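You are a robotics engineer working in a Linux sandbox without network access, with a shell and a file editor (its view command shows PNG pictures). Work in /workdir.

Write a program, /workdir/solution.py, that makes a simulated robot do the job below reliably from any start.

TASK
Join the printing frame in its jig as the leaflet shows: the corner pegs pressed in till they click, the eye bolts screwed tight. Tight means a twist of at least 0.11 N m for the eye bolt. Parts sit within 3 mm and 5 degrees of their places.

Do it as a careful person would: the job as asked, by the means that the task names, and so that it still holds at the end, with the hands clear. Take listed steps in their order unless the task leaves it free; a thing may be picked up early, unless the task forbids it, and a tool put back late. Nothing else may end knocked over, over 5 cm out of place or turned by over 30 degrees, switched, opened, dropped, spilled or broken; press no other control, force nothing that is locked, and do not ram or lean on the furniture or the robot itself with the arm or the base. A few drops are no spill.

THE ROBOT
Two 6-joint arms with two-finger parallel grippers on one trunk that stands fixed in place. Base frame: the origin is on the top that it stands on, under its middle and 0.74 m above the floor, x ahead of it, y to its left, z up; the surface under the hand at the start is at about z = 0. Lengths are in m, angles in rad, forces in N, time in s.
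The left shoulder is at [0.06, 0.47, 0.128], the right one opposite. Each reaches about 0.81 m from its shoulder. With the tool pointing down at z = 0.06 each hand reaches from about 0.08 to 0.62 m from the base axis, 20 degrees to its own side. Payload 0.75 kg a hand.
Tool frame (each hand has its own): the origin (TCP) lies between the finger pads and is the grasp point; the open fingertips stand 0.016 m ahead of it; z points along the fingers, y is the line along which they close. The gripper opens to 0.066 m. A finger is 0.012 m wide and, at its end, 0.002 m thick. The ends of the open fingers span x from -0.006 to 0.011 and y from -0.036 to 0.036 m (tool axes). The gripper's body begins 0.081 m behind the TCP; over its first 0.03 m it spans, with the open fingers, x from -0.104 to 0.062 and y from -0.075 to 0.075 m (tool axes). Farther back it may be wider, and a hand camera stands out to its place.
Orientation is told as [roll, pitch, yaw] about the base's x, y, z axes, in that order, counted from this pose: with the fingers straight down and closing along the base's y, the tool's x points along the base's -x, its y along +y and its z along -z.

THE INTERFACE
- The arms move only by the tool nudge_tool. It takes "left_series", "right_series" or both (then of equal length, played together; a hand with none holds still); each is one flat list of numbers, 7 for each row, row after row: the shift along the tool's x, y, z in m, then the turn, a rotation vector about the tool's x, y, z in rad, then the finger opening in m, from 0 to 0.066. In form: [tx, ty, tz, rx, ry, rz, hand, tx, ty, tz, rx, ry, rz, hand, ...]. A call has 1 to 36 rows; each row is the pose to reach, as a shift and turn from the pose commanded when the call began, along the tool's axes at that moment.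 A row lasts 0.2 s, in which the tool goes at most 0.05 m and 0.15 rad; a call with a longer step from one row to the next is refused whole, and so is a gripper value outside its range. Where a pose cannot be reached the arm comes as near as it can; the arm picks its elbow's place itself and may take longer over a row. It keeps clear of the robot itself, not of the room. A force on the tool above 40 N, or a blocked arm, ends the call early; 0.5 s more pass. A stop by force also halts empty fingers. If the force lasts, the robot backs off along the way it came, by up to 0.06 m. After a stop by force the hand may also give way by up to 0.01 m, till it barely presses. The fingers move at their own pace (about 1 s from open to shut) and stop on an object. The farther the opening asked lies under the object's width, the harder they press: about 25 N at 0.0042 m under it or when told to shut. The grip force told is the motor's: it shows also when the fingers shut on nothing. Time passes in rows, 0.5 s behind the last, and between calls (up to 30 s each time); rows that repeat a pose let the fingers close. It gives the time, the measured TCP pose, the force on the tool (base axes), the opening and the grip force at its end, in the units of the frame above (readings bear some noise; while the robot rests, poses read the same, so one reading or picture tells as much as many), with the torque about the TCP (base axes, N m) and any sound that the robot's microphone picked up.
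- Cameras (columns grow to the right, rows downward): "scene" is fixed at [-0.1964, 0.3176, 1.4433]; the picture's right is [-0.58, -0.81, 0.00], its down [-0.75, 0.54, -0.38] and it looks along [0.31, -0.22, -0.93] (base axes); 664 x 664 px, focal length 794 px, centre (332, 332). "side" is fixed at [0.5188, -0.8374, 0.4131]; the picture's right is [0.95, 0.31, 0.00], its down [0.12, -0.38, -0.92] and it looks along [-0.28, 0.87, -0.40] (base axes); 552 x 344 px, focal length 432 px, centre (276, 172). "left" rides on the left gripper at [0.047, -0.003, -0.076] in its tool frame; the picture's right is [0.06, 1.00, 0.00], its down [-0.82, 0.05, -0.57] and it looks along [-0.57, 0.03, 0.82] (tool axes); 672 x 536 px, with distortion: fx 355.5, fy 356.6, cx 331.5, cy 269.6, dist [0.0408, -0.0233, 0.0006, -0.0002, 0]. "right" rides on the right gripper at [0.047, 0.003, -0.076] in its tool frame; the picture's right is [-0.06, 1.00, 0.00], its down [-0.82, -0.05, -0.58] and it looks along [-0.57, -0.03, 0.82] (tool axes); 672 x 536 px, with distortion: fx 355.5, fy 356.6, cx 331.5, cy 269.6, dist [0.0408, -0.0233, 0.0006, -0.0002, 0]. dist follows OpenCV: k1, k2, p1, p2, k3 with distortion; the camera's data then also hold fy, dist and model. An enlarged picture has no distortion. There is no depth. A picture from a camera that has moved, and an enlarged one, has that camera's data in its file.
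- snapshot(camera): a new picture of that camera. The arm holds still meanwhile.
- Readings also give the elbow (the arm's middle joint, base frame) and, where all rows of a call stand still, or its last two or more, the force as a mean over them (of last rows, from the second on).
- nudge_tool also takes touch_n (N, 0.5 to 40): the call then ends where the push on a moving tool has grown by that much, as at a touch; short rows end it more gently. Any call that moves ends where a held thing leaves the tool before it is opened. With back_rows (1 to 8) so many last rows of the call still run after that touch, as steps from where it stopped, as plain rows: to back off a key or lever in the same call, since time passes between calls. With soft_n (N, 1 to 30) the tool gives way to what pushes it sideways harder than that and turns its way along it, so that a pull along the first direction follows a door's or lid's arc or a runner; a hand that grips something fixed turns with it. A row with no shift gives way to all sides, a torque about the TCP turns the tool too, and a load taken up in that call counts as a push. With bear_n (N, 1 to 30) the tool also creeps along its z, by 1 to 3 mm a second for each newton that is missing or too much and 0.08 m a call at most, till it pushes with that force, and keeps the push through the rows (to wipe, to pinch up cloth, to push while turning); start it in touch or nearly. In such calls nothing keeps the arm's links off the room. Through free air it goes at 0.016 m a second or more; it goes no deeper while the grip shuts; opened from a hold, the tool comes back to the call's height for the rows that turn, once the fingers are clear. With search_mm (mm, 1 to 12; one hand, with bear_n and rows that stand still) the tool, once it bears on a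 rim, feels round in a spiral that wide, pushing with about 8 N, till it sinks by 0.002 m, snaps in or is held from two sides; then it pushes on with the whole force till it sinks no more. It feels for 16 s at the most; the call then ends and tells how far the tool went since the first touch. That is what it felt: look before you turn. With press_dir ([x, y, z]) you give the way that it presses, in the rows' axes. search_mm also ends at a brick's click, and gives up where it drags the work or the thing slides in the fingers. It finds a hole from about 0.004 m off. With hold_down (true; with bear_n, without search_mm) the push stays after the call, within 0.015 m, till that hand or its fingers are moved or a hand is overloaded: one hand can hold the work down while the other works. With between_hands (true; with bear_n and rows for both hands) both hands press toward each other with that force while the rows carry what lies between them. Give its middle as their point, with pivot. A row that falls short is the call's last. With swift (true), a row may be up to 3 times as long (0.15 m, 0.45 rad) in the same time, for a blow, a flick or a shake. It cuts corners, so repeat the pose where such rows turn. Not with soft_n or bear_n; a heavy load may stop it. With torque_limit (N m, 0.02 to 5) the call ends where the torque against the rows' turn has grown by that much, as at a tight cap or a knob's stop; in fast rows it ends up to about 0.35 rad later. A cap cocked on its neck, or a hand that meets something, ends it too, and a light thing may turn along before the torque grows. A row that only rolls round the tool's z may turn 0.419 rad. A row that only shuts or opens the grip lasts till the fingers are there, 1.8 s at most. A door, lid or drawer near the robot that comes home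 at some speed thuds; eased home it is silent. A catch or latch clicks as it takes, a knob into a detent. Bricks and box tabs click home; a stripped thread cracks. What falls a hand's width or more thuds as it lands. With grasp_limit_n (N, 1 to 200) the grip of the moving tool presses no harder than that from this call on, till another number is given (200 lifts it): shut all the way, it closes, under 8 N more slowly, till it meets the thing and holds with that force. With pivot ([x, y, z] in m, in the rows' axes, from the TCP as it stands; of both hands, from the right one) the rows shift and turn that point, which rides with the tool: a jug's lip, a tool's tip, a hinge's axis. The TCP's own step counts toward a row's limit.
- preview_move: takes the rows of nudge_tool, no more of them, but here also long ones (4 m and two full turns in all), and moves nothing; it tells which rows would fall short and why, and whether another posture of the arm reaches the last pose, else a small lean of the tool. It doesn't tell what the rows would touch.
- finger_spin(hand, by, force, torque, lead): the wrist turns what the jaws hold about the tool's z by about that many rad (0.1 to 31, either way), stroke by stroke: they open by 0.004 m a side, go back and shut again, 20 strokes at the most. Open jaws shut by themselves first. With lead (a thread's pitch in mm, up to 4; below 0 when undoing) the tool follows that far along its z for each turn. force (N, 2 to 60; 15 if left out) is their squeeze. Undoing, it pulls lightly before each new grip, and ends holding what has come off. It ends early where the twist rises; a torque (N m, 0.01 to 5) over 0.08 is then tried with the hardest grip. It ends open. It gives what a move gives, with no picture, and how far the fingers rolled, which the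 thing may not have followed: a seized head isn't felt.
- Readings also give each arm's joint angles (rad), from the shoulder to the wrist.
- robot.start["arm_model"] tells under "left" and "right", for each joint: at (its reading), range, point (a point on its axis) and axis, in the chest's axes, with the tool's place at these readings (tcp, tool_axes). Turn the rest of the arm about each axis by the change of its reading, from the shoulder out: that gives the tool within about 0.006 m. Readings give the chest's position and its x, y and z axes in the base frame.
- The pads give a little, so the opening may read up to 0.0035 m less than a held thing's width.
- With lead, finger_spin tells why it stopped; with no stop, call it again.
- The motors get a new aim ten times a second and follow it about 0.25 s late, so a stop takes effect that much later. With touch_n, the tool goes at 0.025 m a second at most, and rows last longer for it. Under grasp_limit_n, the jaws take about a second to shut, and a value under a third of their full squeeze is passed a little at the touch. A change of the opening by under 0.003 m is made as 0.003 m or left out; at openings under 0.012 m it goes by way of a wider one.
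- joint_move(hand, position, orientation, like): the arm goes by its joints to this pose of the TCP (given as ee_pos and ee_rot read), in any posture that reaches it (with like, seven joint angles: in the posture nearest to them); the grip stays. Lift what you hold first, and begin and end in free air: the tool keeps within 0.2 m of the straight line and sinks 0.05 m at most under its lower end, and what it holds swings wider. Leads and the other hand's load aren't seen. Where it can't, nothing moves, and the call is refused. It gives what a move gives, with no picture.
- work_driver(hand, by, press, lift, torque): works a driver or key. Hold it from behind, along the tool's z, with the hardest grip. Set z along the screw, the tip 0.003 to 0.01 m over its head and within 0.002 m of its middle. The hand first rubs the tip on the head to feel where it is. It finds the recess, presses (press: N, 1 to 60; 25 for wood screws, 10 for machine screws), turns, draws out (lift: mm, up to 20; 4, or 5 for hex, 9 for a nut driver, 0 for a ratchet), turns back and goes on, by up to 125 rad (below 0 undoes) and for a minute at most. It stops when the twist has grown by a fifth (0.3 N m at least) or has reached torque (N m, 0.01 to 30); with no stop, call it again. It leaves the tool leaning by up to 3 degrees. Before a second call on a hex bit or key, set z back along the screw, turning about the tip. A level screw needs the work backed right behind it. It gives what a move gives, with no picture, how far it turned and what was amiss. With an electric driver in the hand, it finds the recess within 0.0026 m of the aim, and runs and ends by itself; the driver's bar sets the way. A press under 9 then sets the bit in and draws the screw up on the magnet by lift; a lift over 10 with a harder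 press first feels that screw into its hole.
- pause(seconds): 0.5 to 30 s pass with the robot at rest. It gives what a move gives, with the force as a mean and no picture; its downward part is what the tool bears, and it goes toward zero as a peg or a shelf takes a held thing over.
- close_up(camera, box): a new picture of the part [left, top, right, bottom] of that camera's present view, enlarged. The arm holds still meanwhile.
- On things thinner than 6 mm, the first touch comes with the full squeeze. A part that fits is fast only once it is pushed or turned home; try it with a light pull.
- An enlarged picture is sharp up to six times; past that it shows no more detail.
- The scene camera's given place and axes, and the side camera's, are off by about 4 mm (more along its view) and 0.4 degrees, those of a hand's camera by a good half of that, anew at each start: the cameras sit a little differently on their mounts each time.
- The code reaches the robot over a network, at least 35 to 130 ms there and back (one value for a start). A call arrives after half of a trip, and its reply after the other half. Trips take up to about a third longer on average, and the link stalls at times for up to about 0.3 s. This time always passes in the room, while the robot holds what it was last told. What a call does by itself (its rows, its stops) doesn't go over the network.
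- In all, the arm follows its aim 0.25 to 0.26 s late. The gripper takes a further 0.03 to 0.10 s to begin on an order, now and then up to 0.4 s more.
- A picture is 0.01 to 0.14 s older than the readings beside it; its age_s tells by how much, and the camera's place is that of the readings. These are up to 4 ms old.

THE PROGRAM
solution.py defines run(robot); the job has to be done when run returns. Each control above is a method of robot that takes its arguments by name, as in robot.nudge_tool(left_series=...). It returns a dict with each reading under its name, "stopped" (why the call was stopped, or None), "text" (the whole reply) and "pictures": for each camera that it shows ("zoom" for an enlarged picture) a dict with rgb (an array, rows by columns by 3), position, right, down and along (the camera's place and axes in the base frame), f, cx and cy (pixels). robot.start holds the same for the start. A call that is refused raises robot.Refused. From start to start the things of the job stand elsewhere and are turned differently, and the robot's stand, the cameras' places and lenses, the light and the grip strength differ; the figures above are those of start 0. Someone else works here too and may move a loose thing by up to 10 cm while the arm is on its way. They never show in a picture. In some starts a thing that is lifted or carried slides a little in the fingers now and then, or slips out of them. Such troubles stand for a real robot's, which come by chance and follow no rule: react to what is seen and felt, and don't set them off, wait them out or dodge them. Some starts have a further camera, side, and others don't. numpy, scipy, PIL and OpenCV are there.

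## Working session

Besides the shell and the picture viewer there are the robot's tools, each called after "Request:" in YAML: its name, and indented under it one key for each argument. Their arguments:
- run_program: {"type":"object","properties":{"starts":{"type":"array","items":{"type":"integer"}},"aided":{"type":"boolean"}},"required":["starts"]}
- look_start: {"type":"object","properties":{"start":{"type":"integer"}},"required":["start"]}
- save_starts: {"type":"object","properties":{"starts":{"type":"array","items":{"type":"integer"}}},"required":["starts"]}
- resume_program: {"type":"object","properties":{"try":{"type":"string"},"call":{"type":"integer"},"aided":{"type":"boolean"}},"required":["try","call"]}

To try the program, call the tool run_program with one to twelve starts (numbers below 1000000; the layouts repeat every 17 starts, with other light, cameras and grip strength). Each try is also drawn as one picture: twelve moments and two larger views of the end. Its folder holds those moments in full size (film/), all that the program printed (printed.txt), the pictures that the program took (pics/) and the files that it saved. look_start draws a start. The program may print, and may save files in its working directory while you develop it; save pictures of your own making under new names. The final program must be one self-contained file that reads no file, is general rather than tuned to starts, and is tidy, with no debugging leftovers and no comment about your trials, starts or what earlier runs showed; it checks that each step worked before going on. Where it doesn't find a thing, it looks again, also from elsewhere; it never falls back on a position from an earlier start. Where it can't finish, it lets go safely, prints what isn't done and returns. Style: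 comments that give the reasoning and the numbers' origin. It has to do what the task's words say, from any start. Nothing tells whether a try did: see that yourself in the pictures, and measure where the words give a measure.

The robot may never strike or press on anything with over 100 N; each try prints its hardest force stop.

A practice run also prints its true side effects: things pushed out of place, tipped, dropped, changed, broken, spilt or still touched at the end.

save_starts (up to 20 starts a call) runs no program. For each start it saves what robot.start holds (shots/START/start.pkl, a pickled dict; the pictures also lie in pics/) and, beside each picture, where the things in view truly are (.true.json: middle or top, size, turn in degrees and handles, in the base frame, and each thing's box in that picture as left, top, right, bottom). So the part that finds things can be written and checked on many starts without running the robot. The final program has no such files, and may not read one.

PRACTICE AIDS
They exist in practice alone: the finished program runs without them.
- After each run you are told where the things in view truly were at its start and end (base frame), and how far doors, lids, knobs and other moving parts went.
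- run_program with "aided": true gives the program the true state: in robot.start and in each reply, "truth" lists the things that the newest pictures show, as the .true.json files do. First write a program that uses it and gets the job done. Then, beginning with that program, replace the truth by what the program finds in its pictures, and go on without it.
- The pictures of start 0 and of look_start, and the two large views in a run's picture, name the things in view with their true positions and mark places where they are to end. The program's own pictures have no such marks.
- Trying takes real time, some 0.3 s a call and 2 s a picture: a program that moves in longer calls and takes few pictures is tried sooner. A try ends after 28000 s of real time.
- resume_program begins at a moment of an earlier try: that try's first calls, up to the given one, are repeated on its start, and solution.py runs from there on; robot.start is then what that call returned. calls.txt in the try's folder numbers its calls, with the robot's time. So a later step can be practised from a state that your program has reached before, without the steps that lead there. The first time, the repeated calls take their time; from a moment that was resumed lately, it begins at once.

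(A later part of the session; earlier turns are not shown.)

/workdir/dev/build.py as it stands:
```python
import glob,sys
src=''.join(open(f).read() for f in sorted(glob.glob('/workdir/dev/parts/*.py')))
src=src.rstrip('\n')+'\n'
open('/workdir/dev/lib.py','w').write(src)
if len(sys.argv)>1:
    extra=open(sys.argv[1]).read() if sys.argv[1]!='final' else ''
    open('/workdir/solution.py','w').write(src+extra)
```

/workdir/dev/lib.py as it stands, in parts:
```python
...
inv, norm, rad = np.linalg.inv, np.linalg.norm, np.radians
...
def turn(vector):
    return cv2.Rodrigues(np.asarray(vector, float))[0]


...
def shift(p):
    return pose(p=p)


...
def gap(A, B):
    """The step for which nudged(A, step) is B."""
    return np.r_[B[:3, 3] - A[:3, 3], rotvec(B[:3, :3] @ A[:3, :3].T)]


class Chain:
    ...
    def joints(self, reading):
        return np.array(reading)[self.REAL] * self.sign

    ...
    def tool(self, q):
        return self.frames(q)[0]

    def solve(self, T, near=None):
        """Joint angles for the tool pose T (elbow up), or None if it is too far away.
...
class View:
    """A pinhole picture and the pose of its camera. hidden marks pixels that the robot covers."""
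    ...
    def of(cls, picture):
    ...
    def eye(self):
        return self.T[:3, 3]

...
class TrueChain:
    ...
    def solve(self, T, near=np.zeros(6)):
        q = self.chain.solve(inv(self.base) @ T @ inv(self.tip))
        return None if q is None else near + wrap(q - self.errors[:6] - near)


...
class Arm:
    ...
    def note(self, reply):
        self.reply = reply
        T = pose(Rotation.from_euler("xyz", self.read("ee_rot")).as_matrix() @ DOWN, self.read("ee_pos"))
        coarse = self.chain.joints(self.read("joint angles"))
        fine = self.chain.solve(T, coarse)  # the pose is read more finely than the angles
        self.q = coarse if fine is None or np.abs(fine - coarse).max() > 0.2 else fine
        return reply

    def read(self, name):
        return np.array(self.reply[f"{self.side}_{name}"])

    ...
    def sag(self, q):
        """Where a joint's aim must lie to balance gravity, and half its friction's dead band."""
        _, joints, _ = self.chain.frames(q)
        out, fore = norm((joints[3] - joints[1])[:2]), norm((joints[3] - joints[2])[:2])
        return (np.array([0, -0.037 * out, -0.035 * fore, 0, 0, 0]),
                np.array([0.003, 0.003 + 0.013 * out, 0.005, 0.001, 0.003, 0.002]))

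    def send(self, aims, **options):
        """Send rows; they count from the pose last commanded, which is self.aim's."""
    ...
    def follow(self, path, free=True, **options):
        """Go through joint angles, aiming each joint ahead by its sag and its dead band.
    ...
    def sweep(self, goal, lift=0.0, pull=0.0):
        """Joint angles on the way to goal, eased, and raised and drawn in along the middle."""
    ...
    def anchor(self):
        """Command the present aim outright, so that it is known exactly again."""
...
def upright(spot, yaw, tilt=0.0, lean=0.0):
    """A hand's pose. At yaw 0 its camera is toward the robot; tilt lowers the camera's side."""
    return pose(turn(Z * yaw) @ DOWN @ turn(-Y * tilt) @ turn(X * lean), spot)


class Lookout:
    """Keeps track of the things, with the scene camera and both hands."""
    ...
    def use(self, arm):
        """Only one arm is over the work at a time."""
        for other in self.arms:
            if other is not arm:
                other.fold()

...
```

```bash
cd /workdir/runs; cat 011_start10/printed.txt | cut -c1-190 | head -90
```

```text
[('short bar', np.float64(1.47)), ('short bar', np.float64(1.46)), ('bolt holder', np.float64(1.42)), ('pale bar', np.float64(1.39)), ('dark bar', np.float64(1.32)), ('peg holder', np.float6
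   innov left [  3.76  16.08   3.94  32.66   4.12 -16.27]
   innov left [-2.    0.41  0.29 -5.42 -2.57 -4.39]
   innov left [-2.2  -0.74 -1.23 -1.8   3.69 -0.27]
   innov right [  0.98   3.12   7.88   7.89  58.87 -35.12]
   innov right [-0.19  3.22  2.91  3.54  5.63 -0.67]
   innov right [-0.21  1.39  0.07 -2.56  1.55 -1.63]
dark bar left -0.3
   line [-0.07 -0.13 -0.22  2.62 -1.46 -0.31] [-0.5 -0.4  0.9] trim [ 6.09  2.98  6.38 -3.62 -7.12  6.34] 
   innov left [ 0.47  1.46 -0.79  1.66  1.1   0.07]
fit [ 1.88 -0.11  0.   -0.   -0.    0.72] 0.9780608945586268 0.5849056603773585
   line [-0.09  0.78  0.37 -1.25  3.69  3.15] [ 0.3 -0.7  1.5] trim [ 1.66  5.54  5.35  0.51 -9.16  1.66] 
   line [ 0.17  0.   -1.67 -0.78 -3.23  4.49] [ 0.2 -0.3  1.7] trim [ 3.14  2.15  2.34 -2.4  -1.02  8.86] 
   line [-0.35  1.   -1.04  2.26 -1.14 -4.42] [ 0.7 -0.3 -2.2] trim [ 4.3   1.28 -0.73 -4.78  1.74  8.18] 
   line [-0.81  1.39 -0.89  3.59  5.87  2.63] [-0.4 -0.6 -1.6] trim [ 1.51 -0.31 -2.66 -0.83  0.53  4.69] 
   line [-0.31  0.31  0.07 -2.55  4.45 -4.43] [-0.1  0.6 -1.4] trim [-2.33  1.02 -3.71  4.99  0.39 -6.84] 
grip 0.0293 28.2 0]]
   innov left [-0.09  0.07 -0.15  0.19  1.09  0.89]
inhand [ 0.01 -0.86 -1.02 -2.12  3.45 -1.04] 0.9681150122045072 0.5 0.0293
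   line [-1.53 -0.1  -0.4   2.26 -2.64 -0.55] [ 0.   0.7 -2.8] trim [ 6.04  1.66 -5.45  1.81  0.81  2.77] 
   innov left [-0.05  0.07 -0.02  0.12  0.95 -0.11]
inhand [-0.   -0.89 -0.99 -0.2   2.45 -0.71] 0.9519897853685639 0.5 0.0293
   line [ 0.71 -1.06 -1.68 -0.81 -2.46  0.99] [ 1.  -1.  -0.4] trim [ 0.9  -6.01  4.39 -0.71  1.76 -0.22] 
   innov left [ 0.32  0.1   1.21 -0.41 -2.44 -0.43]
inhand [-0.02 -0.85 -0.84 -1.68  0.64 -0.36] 0.9588179431984363 0.5 0.0293
   line [-0.56  1.05 -4.04  4.9   5.69  0.04] [ 3.3 -6.5 -1.4] trim [ 0.1  -9.73  0.59  1.08  3.55 -1.26] 
   line [-0.32  1.25 -0.81  4.9   3.67  0.16] [-0.3  0.6 -2.6] trim [ -0.62 -10.54  -0.03   1.49   0.09  -1.91] 
   line [ 0.38 -1.09  2.1  -2.11 -3.38  0.34] [ 0.1  0.5 -2.4] trim [  0.28 -10.76   5.95   0.08  -2.81  -0.56] 
   line [-0.56 -0.44 -1.84 -0.12 -1.32 -1.83] [ 3.6 -6.1 -1.1] trim [  1.61 -11.43   2.29  -0.78   2.16  -0.55] 
   line [ 1.85  1.08  1.5   1.88 -0.26  0.3 ] [-0.2  1.9 -3.2] trim [ -1.07 -12.09   7.55  -1.76  -3.59  -2.88] 
   line [-0.03 -0.96 -0.02 -1.13 -3.33 -1.73] [ 3.3 -5.2 -0.7] trim [  0.37 -12.95   9.08  -3.56  -2.08  -2.55] 
   line [-1.15 -0.   -1.22  1.9  -0.47  2.17] [ 1.9 -4.4 -2.4] trim [  2.22 -12.41   4.82  -4.7    0.52   1.21] 
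   line [-0.68  1.44 -0.61  3.9   1.59  2.16] [ 0.1  1.  -2.5] trim [  2.19 -10.11  -1.05  -5.28   0.77   2.99] 
   line [ 1.72 -1.2   4.75 -9.12 -5.37  4.19] [ 0.9 -3.2 -0.6] trim [ 0.96 -5.94  3.72 -5.06  0.28  5.07] 
   line [ -0.04  -1.2    3.74 -10.15   1.91  -3.05] [ 1.1 -0.6 -0.5] trim [-0.27 -1.29  4.94  0.63  0.49  0.53] 
   line [-0.6   0.02  1.03 -3.15 -0.16 -4.03] [ 0.6 -1.2  0.3] trim [-0.05  2.85 -0.07  1.88  3.58 -2.66] 
   line [-0.72  0.5  -0.38  1.87  1.76 -3.03] [-2.1  5.8 -1.3] trim [ 0.27  3.6  -2.46  2.29  3.21 -4.83] 
   line [ 0.37  0.29 -0.58  1.84 -3.26 -2.93] [0.2 0.8 1. ] trim [ 0.75  3.56 -3.93 -0.75  4.87 -6.2 ] 
   line [ 0.04  0.77  0.87 -0.14 -1.33  1.83] [1.4 0.4 1.2] trim [ 0.45  7.16 -8.35 -1.6   6.34 -4.88] 
   line [ 0.14  0.87  3.64 -0.15 -1.34  2.76] [-1.2  3.4  8.7] trim [-0.04 12.82 -9.18 -2.46  2.16 -3.03] 
   line [ 0.24  0.77  6.54 -0.15 -1.34  2.76] [-4.8  8.5 17.3] trim [-0.04 12.82 -9.18 -2.46  2.16 -3.03] 
   line [ 0.27  0.73  8.43 -2.15 -3.34  2.76] [-4.5  9.7 18.2] trim [-0.04 12.82 -9.18 -2.46  2.16 -3.03] 
   line [ 0.27  0.84 10.43 -2.16 -3.33  2.75] [-8.3 13.3 18.2] trim [-0.04 12.82 -9.18 -2.46  2.16 -3.03] 
   innov left [ 0.13 -0.18  0.08  0.33  0.67  0.04]
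inhand [ 0.71  0.03 -0.22 -2.67 39.19  2.06] 0.8783917659001115 0.4897959183673469 0.0293
   line [ -2.09   0.72 -10.62  11.14   6.68  -1.09] [ 0.7 -0.4 -2. ] trim [  2.02   5.09 -21.18  -2.64  13.25  -1.77] 
   innov left [-0.14 -0.03 -0.57  0.44 -0.49 -0.08]
placed [ 0.44  1.76  0.    0.    0.   -0.35] 0.986293156330402 0.49523809523809526
pale bar left -0.3
   line [ 3.86 -2.98  3.68 -8.89 -5.95  0.34] [ 2.2 -1.3  0. ] trim [-0.04 -6.46  2.82  0.48 -1.49  1.7 ] 
   innov left [-0.05 -0.27  0.11  1.68 -1.22  0.6 ]
fit [ 1.6  -0.02  0.    0.   -0.    0.46] 0.9532484468614513 0.6111111111111112
   line [ 1.48 -0.54  3.22 -8.74 -7.92 -1.37] [-0.1 -1.1  1.2] trim [-1.89  1.43  2.57  0.92  0.31 -1.49] 
   line [-1.13 -0.48 -0.51  0.54  0.67  0.85] [-0.1  0.3  2. ] trim [0.79 1.12 1.28 1.01 1.22 1.8 ] 
   line [-0.34  1.42 -0.07  5.57  2.65 -1.01] [-0.5  0.9 -0.1] trim [ 0.05  0.96  1.23 -0.97 -3.25  1.46] 
   line [ 1.74 -0.33  0.35 -1.64 -4.1  -2.21] [ 0.1  0.4 -0.9] trim [-1.45  0.31  3.36 -2.79 -1.5  -0.68] 
   line [-0.51 -1.   -0.23 -1.56 -1.15 -3.21] [ 0.7 -0.5 -1. ] trim [ 0.97  0.01  3.02 -2.54  0.69 -0.97] 
   line [ 0.21  1.15 -0.1  -1.48  2.84  5.83] [-0.2 -0.3 -1.9] trim [-2.92  0.89  1.39  0.59  0.7  -2.13] 
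   line [-1.27 -0.56  0.01  0.54  2.81 -3.12] [-1.3  0.5 -0.8] trim [-0.64  0.81  1.49  2.27 -1.19 -3.39] 
   line [-0.14  0.01 -0.01  0.53  0.72  1.87] [-0.6  1.3  0.2] trim [-0.51  0.61  1.74  2.42 -1.94 -1.86] 
   line [ 1.75 -0.57  1.94 -1.81 -6.04  0.43] [ 0.3 -0.1  0.7] trim [-0.97  3.17  4.78 -0.8  -3.14  0.1 ] 
   line [ 0.58  0.59 -0.04  1.22 -2.03 -0.53] [ 0.5 -0.3  0.6] trim [-1.76  3.39  4.33 -3.23 -2.5   0.47] 
   line [-0.91 -0.49 -0.24  1.28 -2.17 -0.54] [-0.4  0.1  0.4] trim [ 1.89  3.82  2.89 -5.84 -1.04  5.38] 
   line [-0.15  0.87 -1.01  5.32  0.82 -0.44] [-2.2  1.9 -0.2] trim [ 2.32  1.54  2.7  -9.1  -2.09  7.57] 
   line [-0.64  0.38 -0.78  0.32  9.3  -3.49] [-0.2 -0.2 -2.2] trim [-0.5  -1.48  4.27 -2.34 -6.01 -2.43] 
   line [-0.51 -0.09 -0.52 -3.77  6.43 -3.59] [ 0.8 -1.2 -0.9] trim [ -3.18  -2.67   4.12   5.29  -6.1  -12.93] 
   line [-0.26  0.11 -0.41  3.41  0.68  6.54] [ 0.9 -0.9 -1.2] trim [-1.99 -4.18  4.87  3.32 -7.71 -5.24] 
grip 0.0292 28.1 0]]
   innov left [-0.04  0.01 -0.19  0.12 -0.43  0.28]
inhand [ 0.95 -0.69 -0.24 -2.92 -5.4  -2.44] 0.9934237286641999 0.4935897435897436 0.0292
   line [ 0.32  0.31 -2.89  3.13 -0.88 -1.74] [ 0.9  0.7 -2.4] trim [-1.58 -8.98  2.2   0.68 -1.55 -4.85] 
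   innov left [ 0.03  0.01 -0.03  0.33  0.37  0.1 ]
inhand [ 0.25 -0.75  0.1  -0.51 -4.38 -3.44] 0.974025974025974 0.4935897435897436 0.0292
   line [-0.36 -0.59  3.34 -8.68 -1.9   0.13] [ 1.  -0.2  0.7] trim [-0.01  2.1   5.12  3.32 -1.85 -3.49] 
   innov left [-0.44 -0.24  0.   -2.21 -1.27 -0.21]
inhand [ 0.5  -0.7  -0.28 -2.61 -2.94 -2.82] 0.9794689686267406 0.4935897435897436 0.0292
   line [ 1.37  1.06 -1.28  3.14 -0.56  2.92] [-0.3  0.9  0.1] trim [-2.1   0.92  3.61  2.09 -1.42 -2.86] 
   line [-0.69  0.6  -1.46  5.14 -1.57 -2.03] [-0.9  0.8 -2.3] trim [-0.28 -0.94  2.76 -0.45 -2.27 -1.85] 
   line [ 1.32  0.31 -0.5   0.14  2.57 -0.17] [ 0.1  0.  -2.2] trim [-3.26 -2.17  3.51  1.6  -2.53 -5.61] 
   line [-1.71 -1.54 -0.14 -3.91  2.22  4.8 ] [ 1.1 -4.1 -1.6] trim [-1.08 -3.14  4.83  4.33 -0.38 -0.47] 
   line [-0.11  1.84 -1.44  7.15  0.57 -4.08] [ 0.2 -2.8 -1.7] trim [-1.21 -3.72  1.77  3.02 -2.35 -3.43] 
   line [ 1.   -0.73  1.3  -1.85 -2.64  2.03] [-0.6  0.9 -2.2] trim [-1.71 -3.75  5.45  1.33 -3.97 -1.78] 
   line [ 0.39  0.45 -0.38  2.14 -1.66  2.97] [ 1.4 -3.1 -1.9] trim [-1.76 -4.17  5.12 -0.54 -4.45  1.14] 
   line [ 0.42  0.18 -0.82 -1.85 -3.58 -0.04] [ 0.7 -4.8 -0.9] trim [-1.49 -3.11  1.   -2.97  0.87  2.13] 
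   line [-0.03  0.37  2.34 -2.87 -1.52 -0.22] [ 0.5 -1.9  0.6] trim [-1.42  1.95 -1.32 -3.49  0.68  2.21] 
   line [ 0.34 -0.42  2.04 -1.87  0.51 -0.24] [ 0.   1.9 -0.8] trim [-2.09  3.49  1.72 -2.61 -2.58  1.07] 
   line [ 0.04 -1.78  1.61 -4.88 -0.53 -0.24] [0.  0.4 0.1] trim [-1.64  3.2   6.75 -1.84 -3.48  1.07] 
   line [-0.86  0.02 -0.66  0.11  0.48 -0.32] [ 0.1 -0.7 -0.2] trim [-0.48  3.17  4.96 -1.47 -1.84  1.85] 
   line [-0.48  1.94 -0.49  7.11  2.52  0.71] [-0.4  3.8 -1.1] trim [-0.77  3.66  2.62 -1.2  -6.03  2.05] 
   line [ 0.72 -0.22 -0.48 -1.89  0.51  1.67] [-0.9  2.3  0.1] trim [-2.13  3.03  2.4  -0.31 -3.85  1.73] 
```

View /workdir/runs/011_start10/film.png

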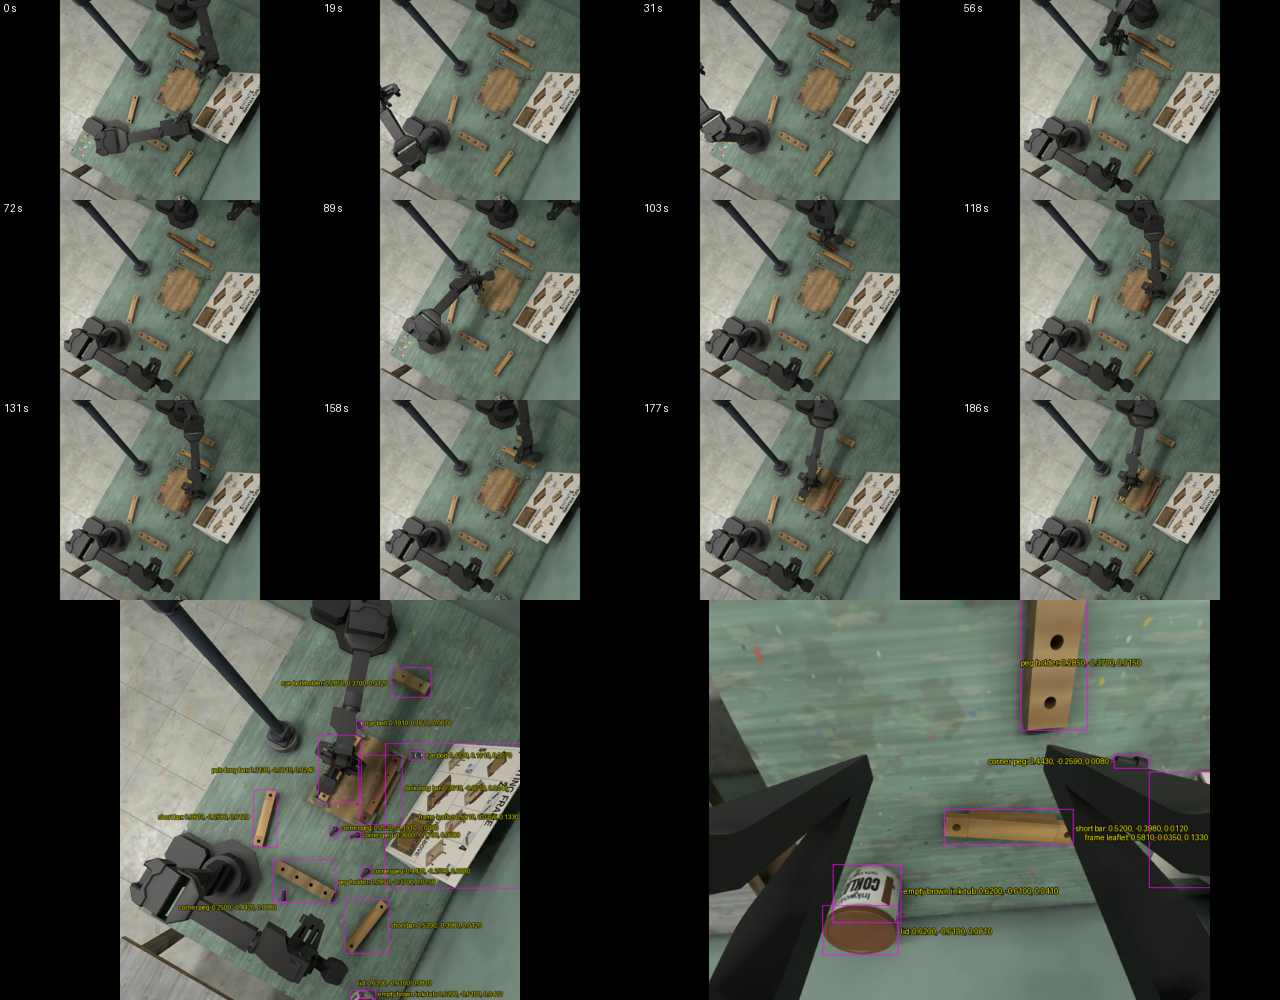

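```bash
cd /workdir/dev; cat > x_dith.py <<'E'


def run(robot):
    np.set_printoptions(suppress=True,precision=2,linewidth=170)
    rng=np.random.default_rng(0)
    L=Lookout(robot)
    for a in L.arms: a.anchor()
    for a,out in zip(L.arms,(.55,.38)):
        L.use(a)
        ang=.9*a.inward
        T=upright(a.chain.shoulder*(1,1,0)+turn(Z*ang)@(out,0,.08),ang)
        goal=a.true.solve(T);a.follow(a.sweep(goal));sag,band=a.sag(goal)
        for amp,n,hold in [(0,1,1),(2,12,1),(3,12,1),(4,12,1),(3,24,1),(5,24,1),(1.6,8,2),(2.2,8,2),(3,8,2),(2,13,2)]:
            es=[]
            for k in range(7):
                off=rng.choice([-1,1],6)*.02
                rows=[goal+sag+off]*3
                for i,s in enumerate(np.linspace(amp,amp*.25,n)): rows+=[goal+sag+band*s*(-1)**i]*hold
                rows+=[goal+sag]*2
                a.send(rows);es.append(np.r_[gap(T,a.hand),a.q-goal]*1e3)
            es=np.array(es)
            print(a.side,amp,n,hold,'std',es.std(0),'mean',es.mean(0)[:3])
E
./py build.py x_dith.py
```

```text
(no output)
```

Request:
run_program:
  starts: [10,8]
  aided: true

```text
start 10: the program crashed; ended at 78 s after 27 calls; force stops 0; side effects: none; picture: runs/012_start10/film.png
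truly, at the start (base frame, m): pale long bar middle [0.293, 0.232, 0.012], turned -2.0 degrees; dark long bar middle [0.157, 0.293, 0.012], turned -3.0 degrees; short bar middle [0.081, -0.258, 0.012], turned -165.0 degrees; short bar middle [0.52, -0.398, 0.012], turned 170.0 degrees; corner peg middle [0.292, -0.191, 0.008], turned -63.0 degrees; corner peg middle [0.25, -0.442, 0.008], turned 152.0 degrees; corner peg middle [0.443, -0.259, 0.008], turned -105.0 degrees; corner peg middle [0.36, -0.17, 0.008], turned -135.0 degrees; eye bolt middle [0.413, 0.161, 0.007], turned 97.0 degrees; eye bolt middle [0.191, 0.161, 0.007], turned 96.0 degrees; peg holder middle [0.285, -0.37, 0.015], turned -90.0 degrees; frame leaflet middle [0.581, 0.035, 0.133], turned -96.0 degrees; eye bolt holder middle [0.285, 0.37, 0.012], turned -90.0 degrees
truly, at the end (base frame, m): pale long bar middle [0.293, 0.232, 0.012], turned -2.0 degrees; dark long bar middle [0.157, 0.293, 0.012], turned -3.0 degrees; short bar middle [0.081, -0.258, 0.012], turned -165.0 degrees; short bar middle [0.52, -0.398, 0.012], turned 170.0 degrees; corner peg middle [0.292, -0.191, 0.008], turned -63.0 degrees; corner peg middle [0.25, -0.442, 0.008], turned 152.0 degrees; corner peg middle [0.443, -0.259, 0.008], turned -105.0 degrees; corner peg middle [0.36, -0.17, 0.008], turned -135.0 degrees; eye bolt middle [0.413, 0.161, 0.007], turned 97.0 degrees; eye bolt middle [0.191, 0.161, 0.007], turned 96.0 degrees; frame leaflet middle [0.581, 0.035, 0.133], turned -96.0 degrees; peg holder middle [0.285, -0.37, 0.015], turned -90.0 degrees; lid middle [0.62, -0.61, 0.081], turned -80.0 degrees; eye bolt holder middle [0.285, 0.37, 0.012], turned -90.0 degrees; empty brown ink tub middle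 [0.62, -0.61, 0.041], turned -80.0 degrees
left 0 1 1 std [0.86 1.31 4.29 7.16 7.34 1.74 1.41 6.65 9.81 2.56 5.05 2.13] mean [-0.09 -1.94  0.72]
left 2 12 1 std [0.88 0.7  3.89 4.67 3.88 2.55 1.2  4.82 7.88 1.55 5.69 3.04] mean [-0.03 -0.24 -0.36]
left 3 12 1 std [0.7  0.8  3.4  3.86 2.9  1.64 1.03 2.88 8.56 1.51 5.99 1.88] mean [ 0.23 -0.48  0.08]
Traceback (most recent call last):
  File "solution.py", line 1393, in run
    a.send(rows);es.append(np.r_[gap(T,a.hand),a.q-goal]*1e3)
    ~~~~~~^^^^^^
  File "solution.py", line 1207, in send
    self.note(self.robot.nudge_tool(**{f"{self.side}_series": [float(x) for x in series]}, **options))
              ~~~~~~~~~~~~~~~~~~~~~^^^^^^^^^^^^^^^^^^^^^^^^^^^^^^^^^^^^^^^^^^^^^^^^^^^^^^^^^^^^^^^^^^
Refused: row 5 steps farther than a row can; nothing moved

start 8: the program crashed; ended at 80 s after 27 calls; force stops 0; side effects: none; picture: runs/012_start8/film.png
truly, at the start (base frame, m): pale long bar middle [0.319, 0.221, 0.012], turned 4.0 degrees; dark long bar middle [0.364, 0.291, 0.012], turned -1.0 degrees; short bar middle [0.127, -0.168, 0.012], turned -127.0 degrees; short bar middle [0.439, -0.258, 0.012], turned -110.0 degrees; corner peg middle [0.496, -0.138, 0.008], turned 36.0 degrees; corner peg middle [0.203, -0.346, 0.008], turned 95.0 degrees; corner peg middle [0.406, -0.381, 0.008], turned 40.0 degrees; corner peg middle [0.422, -0.466, 0.008], turned -100.0 degrees; eye bolt middle [0.334, 0.1, 0.019], turned 86.0 degrees; eye bolt middle [0.4, 0.444, 0.007], turned 32.0 degrees; frame leaflet middle [0.634, 0.058, 0.133], turned -93.0 degrees; peg holder middle [0.39, -0.346, 0.015], turned -89.0 degrees; eye bolt holder middle [0.335, 0.37, 0.012], turned -90.0 degrees
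truly, at the end (base frame, m): pale long bar middle [0.319, 0.221, 0.012], turned 4.0 degrees; dark long bar middle [0.364, 0.291, 0.012], turned -1.0 degrees; short bar middle [0.127, -0.168, 0.012], turned -127.0 degrees; short bar middle [0.439, -0.258, 0.012], turned -110.0 degrees; corner peg middle [0.496, -0.138, 0.008], turned 36.0 degrees; corner peg middle [0.203, -0.346, 0.008], turned 95.0 degrees; corner peg middle [0.406, -0.381, 0.008], turned 40.0 degrees; corner peg middle [0.422, -0.466, 0.008], turned -100.0 degrees; eye bolt middle [0.334, 0.1, 0.019], turned 86.0 degrees; eye bolt middle [0.4, 0.444, 0.007], turned 32.0 degrees; frame leaflet middle [0.634, 0.058, 0.133], turned -93.0 degrees; peg holder middle [0.39, -0.346, 0.015], turned -89.0 degrees; eye bolt holder middle [0.335, 0.37, 0.012], turned -90.0 degrees; lid middle [0.67, -0.61, 0.081], turned -80.0 degrees; empty brown ink tub middle [0.67, -0.61, 0.041], turned -80.0 degrees
left 0 1 1 std [1.11 0.9  3.65 7.2  8.13 2.13 1.13 9.33 7.47 4.4  5.83 1.73] mean [ 0.17 -0.35 -0.88]
left 2 12 1 std [0.92 0.58 3.7  6.22 4.51 2.07 1.03 6.49 9.94 1.06 6.76 2.11] mean [ 0.43 -0.1  -0.8 ]
left 3 12 1 std [1.08 0.71 4.13 5.48 3.25 1.88 1.22 6.19 9.07 1.66 5.03 2.41] mean [ 0.69 -0.59 -1.23]
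Traceback (most recent call last):
  File "solution.py", line 1393, in run
    a.send(rows);es.append(np.r_[gap(T,a.hand),a.q-goal]*1e3)
    ~~~~~~^^^^^^
  File "solution.py", line 1207, in send
    self.note(self.robot.nudge_tool(**{f"{self.side}_series": [float(x) for x in series]}, **options))
              ~~~~~~~~~~~~~~~~~~~~~^^^^^^^^^^^^^^^^^^^^^^^^^^^^^^^^^^^^^^^^^^^^^^^^^^^^^^^^^^^^^^^^^^
Refused: row 5 steps farther than a row can; nothing moved
```

```bash
cd /workdir/runs; cat 012_start*/printed.txt | cut -c1-190
```

```text
left 0 1 1 std [0.86 1.31 4.29 7.16 7.34 1.74 1.41 6.65 9.81 2.56 5.05 2.13] mean [-0.09 -1.94  0.72]
left 2 12 1 std [0.88 0.7  3.89 4.67 3.88 2.55 1.2  4.82 7.88 1.55 5.69 3.04] mean [-0.03 -0.24 -0.36]
left 3 12 1 std [0.7  0.8  3.4  3.86 2.9  1.64 1.03 2.88 8.56 1.51 5.99 1.88] mean [ 0.23 -0.48  0.08]
Traceback (most recent call last):
  File "solution.py", line 1393, in run
    a.send(rows);es.append(np.r_[gap(T,a.hand),a.q-goal]*1e3)
    ~~~~~~^^^^^^
  File "solution.py", line 1207, in send
    self.note(self.robot.nudge_tool(**{f"{self.side}_series": [float(x) for x in series]}, **options))
              ~~~~~~~~~~~~~~~~~~~~~^^^^^^^^^^^^^^^^^^^^^^^^^^^^^^^^^^^^^^^^^^^^^^^^^^^^^^^^^^^^^^^^^^
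Refused: row 5 steps farther than a row can; nothing moved
left 0 1 1 std [1.11 0.9  3.65 7.2  8.13 2.13 1.13 9.33 7.47 4.4  5.83 1.73] mean [ 0.17 -0.35 -0.88]
left 2 12 1 std [0.92 0.58 3.7  6.22 4.51 2.07 1.03 6.49 9.94 1.06 6.76 2.11] mean [ 0.43 -0.1  -0.8 ]
left 3 12 1 std [1.08 0.71 4.13 5.48 3.25 1.88 1.22 6.19 9.07 1.66 5.03 2.41] mean [ 0.69 -0.59 -1.23]
Traceback (most recent call last):
  File "solution.py", line 1393, in run
    a.send(rows);es.append(np.r_[gap(T,a.hand),a.q-goal]*1e3)
    ~~~~~~^^^^^^
  File "solution.py", line 1207, in send
    self.note(self.robot.nudge_tool(**{f"{self.side}_series": [float(x) for x in series]}, **options))
              ~~~~~~~~~~~~~~~~~~~~~^^^^^^^^^^^^^^^^^^^^^^^^^^^^^^^^^^^^^^^^^^^^^^^^^^^^^^^^^^^^^^^^^^
Refused: row 5 steps farther than a row can; nothing moved
```

```bash
cd /workdir/dev; cat > x_id.py <<'E'


def run(robot):
    import pickle
    np.set_printoptions(suppress=True,precision=1,linewidth=170,floatmode='fixed')
    L=Lookout(robot)
    for a in L.arms: a.anchor()
    a=L.arms[0];L.use(a);ang=.9*a.inward
    T=upright(a.chain.shoulder*(1,1,0)+turn(Z*ang)@(.52,0,.09),ang)
    goal=a.true.solve(T);a.follow(a.sweep(goal));sag,band=a.sag(goal)
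    def rec(tag):
        ja=a.chain.joints(a.read('joint angles'));q1=a.q
        v=View.of(robot.snapshot(camera=a.side)['pictures'][a.side]);q=a.chain.solve(v.T@inv(a.told_mount),a.q)
        print(tag,'t %.1f'%a.reply['clock'],'cam',(q-goal)*1e3,'pose',(q1-q)*1e3,'ja',(ja-q)*1e3,a.read('force'))
    d=np.array([1,1,-1,1,1,1.])
    for s in(-1,1):
        a.send([goal+sag-s*d*.03]*2+[goal+sag]);rec('step %d'%s)
        for p in(.5,1,2,4,8): a.note(robot.pause(seconds=p));rec(' wait')
    a.send([goal+sag-d*.03]*2+[goal+sag]*3);rec('step')
    x=0
    for k in range(12): x+=.001;a.send([goal+sag+d*x]*2);rec('fw %5.1f'%(x*1e3))
    for k in range(16): x-=.002;a.send([goal+sag+d*x]*2);rec('bk %5.1f'%(x*1e3))
E
./py build.py x_id.py
```

```text
(no output)
```

Request:
run_program:
  starts: [10]
  aided: true

```text
start 10: the program ran to its end; ended at 80 s after 87 calls; force stops 0; side effects: none; picture: runs/013_start10/film.png
truly, at the start (base frame, m): pale long bar middle [0.293, 0.232, 0.012], turned -2.0 degrees; dark long bar middle [0.157, 0.293, 0.012], turned -3.0 degrees; short bar middle [0.081, -0.258, 0.012], turned -165.0 degrees; short bar middle [0.52, -0.398, 0.012], turned 170.0 degrees; corner peg middle [0.292, -0.191, 0.008], turned -63.0 degrees; corner peg middle [0.25, -0.442, 0.008], turned 152.0 degrees; corner peg middle [0.443, -0.259, 0.008], turned -105.0 degrees; corner peg middle [0.36, -0.17, 0.008], turned -135.0 degrees; eye bolt middle [0.413, 0.161, 0.007], turned 97.0 degrees; eye bolt middle [0.191, 0.161, 0.007], turned 96.0 degrees; peg holder middle [0.285, -0.37, 0.015], turned -90.0 degrees; frame leaflet middle [0.581, 0.035, 0.133], turned -96.0 degrees; eye bolt holder middle [0.285, 0.37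, 0.012], turned -90.0 degrees
truly, at the end (base frame, m): pale long bar middle [0.293, 0.232, 0.012], turned -2.0 degrees; dark long bar middle [0.157, 0.293, 0.012], turned -3.0 degrees; short bar middle [0.081, -0.258, 0.012], turned -165.0 degrees; short bar middle [0.52, -0.398, 0.012], turned 170.0 degrees; corner peg middle [0.292, -0.191, 0.008], turned -63.0 degrees; corner peg middle [0.25, -0.442, 0.008], turned 152.0 degrees; corner peg middle [0.443, -0.259, 0.008], turned -105.0 degrees; corner peg middle [0.36, -0.17, 0.008], turned -135.0 degrees; eye bolt middle [0.413, 0.161, 0.007], turned 97.0 degrees; eye bolt middle [0.191, 0.161, 0.007], turned 96.0 degrees; frame leaflet middle [0.581, 0.035, 0.133], turned -96.0 degrees; peg holder middle [0.285, -0.37, 0.015], turned -90.0 degrees; eye bolt holder middle [0.285, 0.37, 0.012], turned -90.0 degrees; lid middle [0.62, -0.61, 0.081], turned -80.0 degrees; empty brown ink tub middle [0.62, -0.61, 0.041], turned -80.0 degrees
  2.8 -4.2  0.4  2.0 -1.2] ja [-0.4  3.7 -4.3  0.3  3.7  0.4] [-2.9  2.8 -0.3]
fw  12.0 t 63.7 cam [10.7 -2.3 -5.8  6.9 10.0 10.2] pose [-0.3  2.8 -5.0  0.2  4.1 -1.4] ja [-0.7  3.5 -4.3  0.1  4.3 -0.2] [-3.0  4.1 -0.6]
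bk  10.0 t 64.7 cam [10.7 -2.0 -6.4  7.0 10.9 10.2] pose [-0.1  2.8 -5.0  0.1  3.7 -1.2] ja [-0.7  3.3 -5.6  0.0  3.3 -0.2] [-2.4  3.4 -0.7]
bk   8.0 t 65.8 cam [10.6 -1.8 -6.9  7.1 10.9 10.0] pose [-0.1  2.9 -5.4  0.0  4.2 -1.2] ja [-0.6  3.0 -5.2 -0.1  3.3 -0.0] [-2.0  1.6 -1.1]
bk   6.0 t 66.8 cam [11.1 -1.3 -7.5  4.8  7.8 10.5] pose [-0.5  2.9 -5.3  0.2  3.3 -1.3] ja [-1.1  2.6 -4.6  0.2  3.4 -0.5] [ 0.7 -0.6  0.7]
bk   4.0 t 67.9 cam [ 9.2 -0.6 -9.4  4.7  9.6  9.4] pose [ 0.2  2.2 -3.1  0.3  1.2 -1.5] ja [ 0.8  1.8 -2.7  0.3  1.6 -0.4] [ 1.8 -0.9  0.8]
bk   2.0 t 68.9 cam [ 7.0 -1.0 -7.1  2.4  7.1  8.7] pose [-1.0  3.1 -4.6  1.6  2.4 -2.1] ja [-1.0  2.3 -5.0  0.6  2.1  0.3] [ 1.4 -2.1  1.3]
bk   0.0 t 69.9 cam [ 3.1 -1.0 -5.8  2.2  5.6  4.5] pose [-0.4  0.9 -1.8  1.8  0.1 -1.2] ja [-0.1  2.2 -4.2  0.8  3.7 -1.5] [ 1.9 -1.9  0.1]
bk  -2.0 t 71.0 cam [ 1.6 -1.6  7.5 -1.3 -8.3  3.3] pose [-0.7  2.3 -2.8  1.3  0.9 -1.4] ja [-0.6  2.8 -5.5  1.3  3.5 -1.3] [ 3.8 -3.5  0.7]
bk  -4.0 t 72.0 cam [-1.7 -1.2  8.0 -1.4 -8.6  1.2] pose [-0.9  1.3 -2.4  1.4  1.0 -1.7] ja [-0.3  2.5 -4.0  1.4  3.9 -1.2] [ 1.0 -2.1 -0.6]
bk  -6.0 t 73.1 cam [-2.4 -1.3  7.4 -1.5 -8.3  0.1] pose [-0.9  1.5 -2.7  1.5  1.4 -2.4] ja [ 0.4  2.6 -3.4  1.5  3.5 -0.1] [ 1.0 -0.6 -0.1]
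bk  -8.0 t 74.1 cam [-6.2 -2.5  8.5 -5.0 -8.6 -2.1] pose [-0.7  2.9 -4.1  1.0  1.8 -2.5] ja [ 0.2  3.8 -4.6  2.0  3.8 -0.9] [ 1.4 -1.9  0.5]
bk -10.0 t 75.2 cam [-7.4 -2.8  8.2 -5.1 -8.4 -3.9] pose [-0.5  3.0 -4.3  1.0  2.2 -1.6] ja [-0.6  2.0 -4.3  2.1  3.6 -1.1] [ 0.4 -0.3 -1.0]
bk -12.0 t 76.2 cam [-9.4 -3.1  6.4 -7.8 -4.8 -5.5] pose [-0.4  3.6 -6.5  0.8  4.4 -1.7] ja [ 0.4  2.4 -4.5  0.8  4.0  0.5] [-1.2  2.3 -0.7]
bk -14.0 t 77.2 cam [-11.4  -2.5   4.3 -12.1  -7.5  -6.9] pose [-0.6  1.0 -1.4  2.1  1.0 -2.1] ja [ 0.4  1.7 -4.4  2.1  2.7 -0.1] [ 0.6 -1.0 -0.2]
bk -16.0 t 78.3 cam [-14.3  -3.8   5.5 -12.4  -8.2  -9.0] pose [-0.3  2.7 -5.0  0.4  3.6 -2.3] ja [-0.7  3.0 -5.5  0.4  3.4 -1.0] [ 1.3 -0.8  0.3]
bk -18.0 t 79.3 cam [-16.2  -3.3   4.8 -15.8 -14.4 -11.5] pose [ 0.4  1.1 -1.5 -0.1  0.1 -0.5] ja [ 0.2  2.6 -4.8 -0.2  4.6 -0.5] [ 2.3 -3.1  0.7]
bk -20.0 t 80.4 cam [-18.5  -4.3   6.9 -15.8 -15.4 -13.1] pose [-0.4  1.3 -2.1 -0.1  0.4 -2.0] ja [ 0.5  3.6 -5.0 -0.2  3.7 -0.9] [ 3.4 -3.9  0.3]
```

```bash
cd /workdir/runs; cat 013_start*/printed.txt | cut -c1-190 | head -24
```

```text
step -1 t 10.9 cam [ 0.6 14.3  1.3  0.3 -3.9  9.8] pose [-0.5  2.7 -4.3  1.8  1.9 -2.9] ja [ 0.4  2.0 -4.3  1.7  3.1 -0.8] [ 2.0 -4.4  0.1]
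 wait t 12.1 cam [ 0.6 13.5  2.0  0.2 -4.0  9.4] pose [-0.3  3.6 -5.6 -0.1  2.4 -2.1] ja [ 0.4  2.8 -5.1 -0.2  3.2 -0.4] [ 3.2 -3.8  0.3]
 wait t 13.7 cam [ 0.8 12.8  2.4  0.1 -4.2  9.5] pose [-0.4  3.6 -5.4  0.0  2.7 -2.2] ja [ 0.2  3.4 -5.5 -0.1  3.4 -0.5] [ 2.7 -3.5 -0.1]
 wait t 16.3 cam [ 0.4 11.9  3.3 -0.4 -4.8  9.1] pose [-0.2  1.8 -2.5  0.5  0.3 -1.9] ja [ 0.6  3.4 -4.4  0.4  4.0 -0.1] [ 2.2 -2.8  1.5]
 wait t 20.9 cam [ 0.8  9.9  4.4 -0.6 -5.0  9.1] pose [-0.4  3.2 -5.9  0.7  3.4 -1.6] ja [ 0.2  3.4 -4.4  0.6  4.2 -0.1] [ 2.1 -2.6 -0.1]
 wait t 29.6 cam [ 1.3  6.4  6.7 -1.1 -6.3  9.2] pose [-1.0  2.1 -3.8  1.2  1.9 -0.9] ja [-0.3  2.9 -4.8  1.1  3.5 -0.2] [ 0.9 -1.6  0.4]
step 1 t 30.9 cam [  3.4 -13.2  17.1  -4.8 -15.3   1.5] pose [-1.2  1.7 -2.2  0.8  1.0 -3.8] ja [-0.4  1.5 -3.1  1.8  1.5 -1.5] [-2.6  3.4 -1.2]
 wait t 32.0 cam [  3.4 -12.8  16.0  -4.8 -14.9   1.8] pose [-1.0  2.3 -3.7  0.8  3.1 -1.9] ja [-0.4  1.1 -3.1  1.8  3.2 -1.8] [-2.8  2.5 -1.3]
 wait t 33.6 cam [  3.4 -12.5  15.0  -4.6 -14.7   1.9] pose [-1.1  1.2 -1.6  0.6  0.6 -2.1] ja [-0.4  2.7 -4.1  1.6  2.9 -1.9] [-1.6  2.6 -0.6]
 wait t 36.2 cam [  3.3 -11.8  13.5  -4.5 -14.3   1.9] pose [-0.9  1.7 -2.4  0.4  1.3 -2.0] ja [-0.3  2.1 -4.6  1.5  2.5 -1.9] [-1.5  3.3 -1.0]
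 wait t 40.9 cam [  2.5 -10.9  11.5  -3.8 -13.4   1.1] pose [-0.2  1.6 -3.1 -0.2  2.4 -1.3] ja [ 0.5  1.2 -4.6  0.8  1.6 -1.1] [-1.9  1.8 -0.6]
 wait t 49.5 cam [  2.4  -9.5   9.7  -3.4 -12.8   1.4] pose [-0.3  1.5 -2.8 -0.6  1.9 -1.9] ja [ 0.6  1.8 -3.8  0.4  3.1 -1.4] [-1.0  1.5  0.4]
step t 51.2 cam [ -0.4 -11.5  15.0  -3.9  -9.1  -2.4] pose [-0.1  1.1 -1.5 -0.1 -0.0 -0.7] ja [-0.6  1.8 -2.1  0.9  2.3 -0.6] [-2.2  3.7 -0.6]
fw   1.0 t 52.2 cam [ -0.5 -12.1  11.5  -3.8  -7.8   0.5] pose [-0.5  1.6 -2.2  0.8  0.0 -2.2] ja [-0.5  2.3 -4.6  0.8  3.0 -0.5] [-3.7  3.5 -1.2]
fw   2.0 t 53.2 cam [ -0.6 -11.6   5.3  -1.0  -2.1   0.5] pose [-0.6  1.1 -1.7  1.0 -0.1 -0.7] ja [-0.4  1.9 -3.4  1.0  2.3 -0.5] [-3.7  4.1 -0.6]
fw   3.0 t 54.3 cam [ -0.6 -11.2   4.2  -1.0  -1.6   0.5] pose [-0.5  1.3 -1.9  1.0  0.2 -0.6] ja [-0.4  1.4 -4.3  1.0  1.8 -0.5] [-1.8  2.4 -0.8]
fw   4.0 t 55.3 cam [  1.2 -10.8   4.2  -0.8  -2.2   1.6] pose [-1.1  0.9 -1.8  0.8  0.8 -2.5] ja [-0.2  1.1 -4.2  0.8  2.4  0.4] [-0.8  2.0  0.3]
fw   5.0 t 56.4 cam [  2.6 -10.9   5.1  -0.8  -2.8   3.3] pose [-0.5  0.6 -1.2  0.7  0.1 -2.3] ja [ 0.4  3.2 -5.2  0.8  3.0 -1.3] [-0.9  0.9  0.5]
fw   6.0 t 57.4 cam [  3.8 -10.9   5.4  -0.7  -3.1   4.4] pose [-0.7  1.0 -1.7  0.7  0.4 -2.3] ja [-0.8  3.1 -5.4  0.7  3.3 -1.4] [-0.2  0.1  0.8]
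fw   7.0 t 58.5 cam [ 4.2 -6.7 -2.6  3.5  9.9  5.1] pose [-0.3  3.0 -4.8 -0.5  3.1 -1.5] ja [-1.2  1.9 -4.5 -0.5  3.3 -2.1] [-3.4  3.8 -0.6]
fw   8.0 t 59.5 cam [ 4.7 -5.7 -3.7  3.6 10.2  5.0] pose [-1.0  2.6 -4.0  1.4  2.5 -1.8] ja [ 0.3  2.9 -4.4  1.4  3.0 -2.0] [-2.3  3.1  0.6]
fw   9.0 t 60.6 cam [ 5.3 -4.9 -4.6  3.9 10.3  5.9] pose [-1.2  2.6 -4.4  1.2  3.0 -3.3] ja [-0.3  2.2 -3.5  1.1  2.9 -0.9] [-1.6  3.4 -0.9]
fw  10.0 t 61.6 cam [ 6.3 -4.5 -3.9  3.9  9.5  6.9] pose [-1.2  3.0 -5.8  1.2  3.7 -3.2] ja [-0.3  1.8 -6.2  1.1  3.7 -1.9] [-2.3  2.2 -0.5]
fw  11.0 t 62.6 cam [ 8.4 -2.4 -5.7  6.7 10.5  8.6] pose [-0.4  2.8 -4.2  0.4  2.0 -1.2] ja [-0.4  3.7 -4.3  0.3  3.7  0.4] [-2.9  2.8 -0.3]
```

```bash
cd /workdir/dev; cat > x_id.py <<'E'


def run(robot):
    import pickle
    np.set_printoptions(suppress=True,precision=1,linewidth=170,floatmode='fixed')
    L=Lookout(robot)
    for a in L.arms: a.anchor()
    a=L.arms[0];L.use(a);ang=.9*a.inward
    T=upright(a.chain.shoulder*(1,1,0)+turn(Z*ang)@(.52,0,.09),ang)
    goal=a.true.solve(T);a.follow(a.sweep(goal));sag,band=a.sag(goal)
    A=a.chain.tool(goal+sag)
    a.send([goal+sag]*3);print(a.reply['text'])
    for ax in(0,2):
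      x=0
      for st in [.001]*14+[-.001]*20+[.006]:
        x+=st;C=A@shift(np.eye(3)[ax]*x);aim=a.chain.solve(C,goal);a.send([aim]*2)
        print(ax,'%5.1f'%(x*1e3),gap(np.eye(4),inv(A)@a.chain.tool(a.q))*1e3,'q-aim',(a.q-aim)*1e3,a.read('force'))
    print(a.reply['text'])
E
./py build.py x_id.py
```

```text
(no output)
```

Request:
run_program:
  starts: [10]
  aided: true

```text
start 10: the program ran to its end; ended at 78 s after 76 calls; force stops 0; side effects: none; picture: runs/014_start10/film.png
truly, at the start (base frame, m): pale long bar middle [0.293, 0.232, 0.012], turned -2.0 degrees; dark long bar middle [0.157, 0.293, 0.012], turned -3.0 degrees; short bar middle [0.081, -0.258, 0.012], turned -165.0 degrees; short bar middle [0.52, -0.398, 0.012], turned 170.0 degrees; corner peg middle [0.292, -0.191, 0.008], turned -63.0 degrees; corner peg middle [0.25, -0.442, 0.008], turned 152.0 degrees; corner peg middle [0.443, -0.259, 0.008], turned -105.0 degrees; corner peg middle [0.36, -0.17, 0.008], turned -135.0 degrees; eye bolt middle [0.413, 0.161, 0.007], turned 97.0 degrees; eye bolt middle [0.191, 0.161, 0.007], turned 96.0 degrees; peg holder middle [0.285, -0.37, 0.015], turned -90.0 degrees; frame leaflet middle [0.581, 0.035, 0.133], turned -96.0 degrees; eye bolt holder middle [0.285, 0.37, 0.012], turned -90.0 degrees
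truly, at the end (base frame, m): pale long bar middle [0.293, 0.232, 0.012], turned -2.0 degrees; dark long bar middle [0.157, 0.293, 0.012], turned -3.0 degrees; short bar middle [0.081, -0.258, 0.012], turned -165.0 degrees; short bar middle [0.52, -0.398, 0.012], turned 170.0 degrees; corner peg middle [0.292, -0.191, 0.008], turned -63.0 degrees; corner peg middle [0.25, -0.442, 0.008], turned 152.0 degrees; corner peg middle [0.443, -0.259, 0.008], turned -105.0 degrees; corner peg middle [0.36, -0.17, 0.008], turned -135.0 degrees; eye bolt middle [0.413, 0.161, 0.007], turned 97.0 degrees; eye bolt middle [0.191, 0.161, 0.007], turned 96.0 degrees; frame leaflet middle [0.581, 0.035, 0.133], turned -96.0 degrees; peg holder middle [0.285, -0.37, 0.015], turned -90.0 degrees; eye bolt holder middle [0.285, 0.37, 0.012], turned -90.0 degrees; lid middle [0.62, -0.61, 0.081], turned -80.0 degrees; empty brown ink tub middle [0.62, -0.61, 0.041], turned -80.0 degrees
4  0.4] [-0.7  0.8 -0.8]
2  10.0 [ 3.2  0.2 25.0  2.0 31.8 -1.0] q-aim [ 1.1 22.6 10.8 -2.0 -1.6  0.3] [ 0.4  0.2 -2.4]
2   9.0 [ 3.2  0.2 24.8  2.0 31.8 -1.0] q-aim [ 1.2 23.3 12.3 -2.0 -3.8  0.5] [-0.1 -0.1 -1.4]
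2   8.0 [ 3.8 -0.1 24.7  2.0 32.8 -1.0] q-aim [ 0.5 21.8 18.0 -2.0 -7.0 -0.2] [-1.6  0.5 -2.4]
2   7.0 [ 3.7 -0.0 23.0  2.0 34.8 -1.0] q-aim [ 0.7 23.3 12.9 -2.0 -1.4 -0.1] [-2.1  1.8 -1.7]
2   6.0 [ 3.8  0.0 22.7  2.0 34.8 -1.0] q-aim [ 0.8 23.3 15.2 -2.0 -3.8  0.0] [ 0.2  0.5 -1.3]
2   5.0 [ 3.8 -0.1 21.7  1.0 36.8 -1.0] q-aim [ 0.3 24.7 12.7 -1.0 -0.7 -0.6] [-1.8  1.9 -2.0]
2   4.0 [ 4.0 -0.0 21.0  1.0 36.8 -1.0] q-aim [ 0.3 23.9 15.2 -1.0 -2.3 -0.5] [-1.5  1.3 -1.6]
2   3.0 [ 4.2  0.1 19.9  1.0 37.8 -1.0] q-aim [ 0.6 24.0 14.7 -1.0 -0.9 -0.3] [-1.3  1.8 -1.4]
2   2.0 [ 3.9  0.1 19.6  1.0 36.8 -1.0] q-aim [ 0.5 24.4 16.3 -1.0 -3.9 -0.4] [-1.4  1.2 -0.5]
2   1.0 [ 3.9 -0.0 18.3  1.0 36.8 -1.0] q-aim [ 0.3 24.0 16.1 -1.0 -3.3 -0.5] [-1.1  1.6 -1.8]
2   0.0 [ 3.9  0.2 16.7  1.0 36.8 -1.0] q-aim [ 0.8 23.8 14.3 -1.0 -1.4 -0.1] [-1.6  0.8 -0.5]
2  -1.0 [ 3.1  0.1 15.0  2.0 34.8 -1.0] q-aim [ 1.0 24.9 10.1 -2.0 -0.2  0.2] [-1.4  2.3 -1.7]
2  -2.0 [ 3.5  0.1 14.7  2.0 36.8 -1.0] q-aim [ 0.9 25.1 12.1 -2.0 -0.4  0.1] [-0.4  0.9 -1.4]
2  -3.0 [ 3.2  0.1 14.4  2.0 34.8 -1.0] q-aim [ 1.0 24.8 14.9 -2.0 -4.9  0.2] [-0.4  1.5 -0.6]
2  -4.0 [ 4.1  0.2 14.2  2.0 38.8 -1.0] q-aim [ 1.1 24.9 17.5 -2.0 -3.6  0.3] [-1.0  0.7 -1.9]
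2  -5.0 [ 3.9  0.2 13.8  2.0 38.8 -1.0] q-aim [ 1.1 25.7 18.0 -2.0 -5.0  0.3] [-0.5 -0.3 -1.9]
2  -6.0 [ 3.6  0.2 11.4  2.0 36.8 -1.0] q-aim [ 1.2 24.6 15.4 -2.0 -3.1  0.3] [-0.9  1.9 -1.4]
2   0.0 [ 1.7  0.1 12.5  2.0 27.8 -1.0] q-aim [ 1.0 22.9  1.9 -2.0  3.0  0.2] [ 3.3 -2.5  0.5]
clock: 78.4
left_ee_pos: [0.3858, 0.0599, 0.1074]
left_ee_rot: [-0.002, -0.002, -0.899]
left_force: [3.3, -2.5, 0.5]
left_wrist_torque: [0.03, 0.07, 0.0]
left_width: 0.0661
left_gripper_force: 0.0
left_joint angles: [0.899, 0.63, 0.0, 1.035, 0.002, 1.475, -0.002]
left_elbow: [0.1999, 0.2942, 0.335]
right_ee_pos: [0.343, -0.4697, 0.2278]
right_ee_rot: [0.004, 0.003, -0.003]
right_force: [-0.1, 0.3, -0.8]
right_wrist_torque: [-0.03, 0.02, -0.01]
right_width: 0.0661
right_gripper_force: 0.2
right_joint angles: [-0.002, -0.25, 0.0, 1.84, 0.003, 1.555, 0.0]
right_elbow: [0.044, -0.4699, 0.433]
left joints allow a turn about the tool's z of: [2.967, -2.967]
chest position: [0.0001, 0.0001, 0.1281]
chest axes: [[1.0, 0.0, 0.0], [0.0, 1.0, 0.0], [0.0, 0.0, 1.0]]
```

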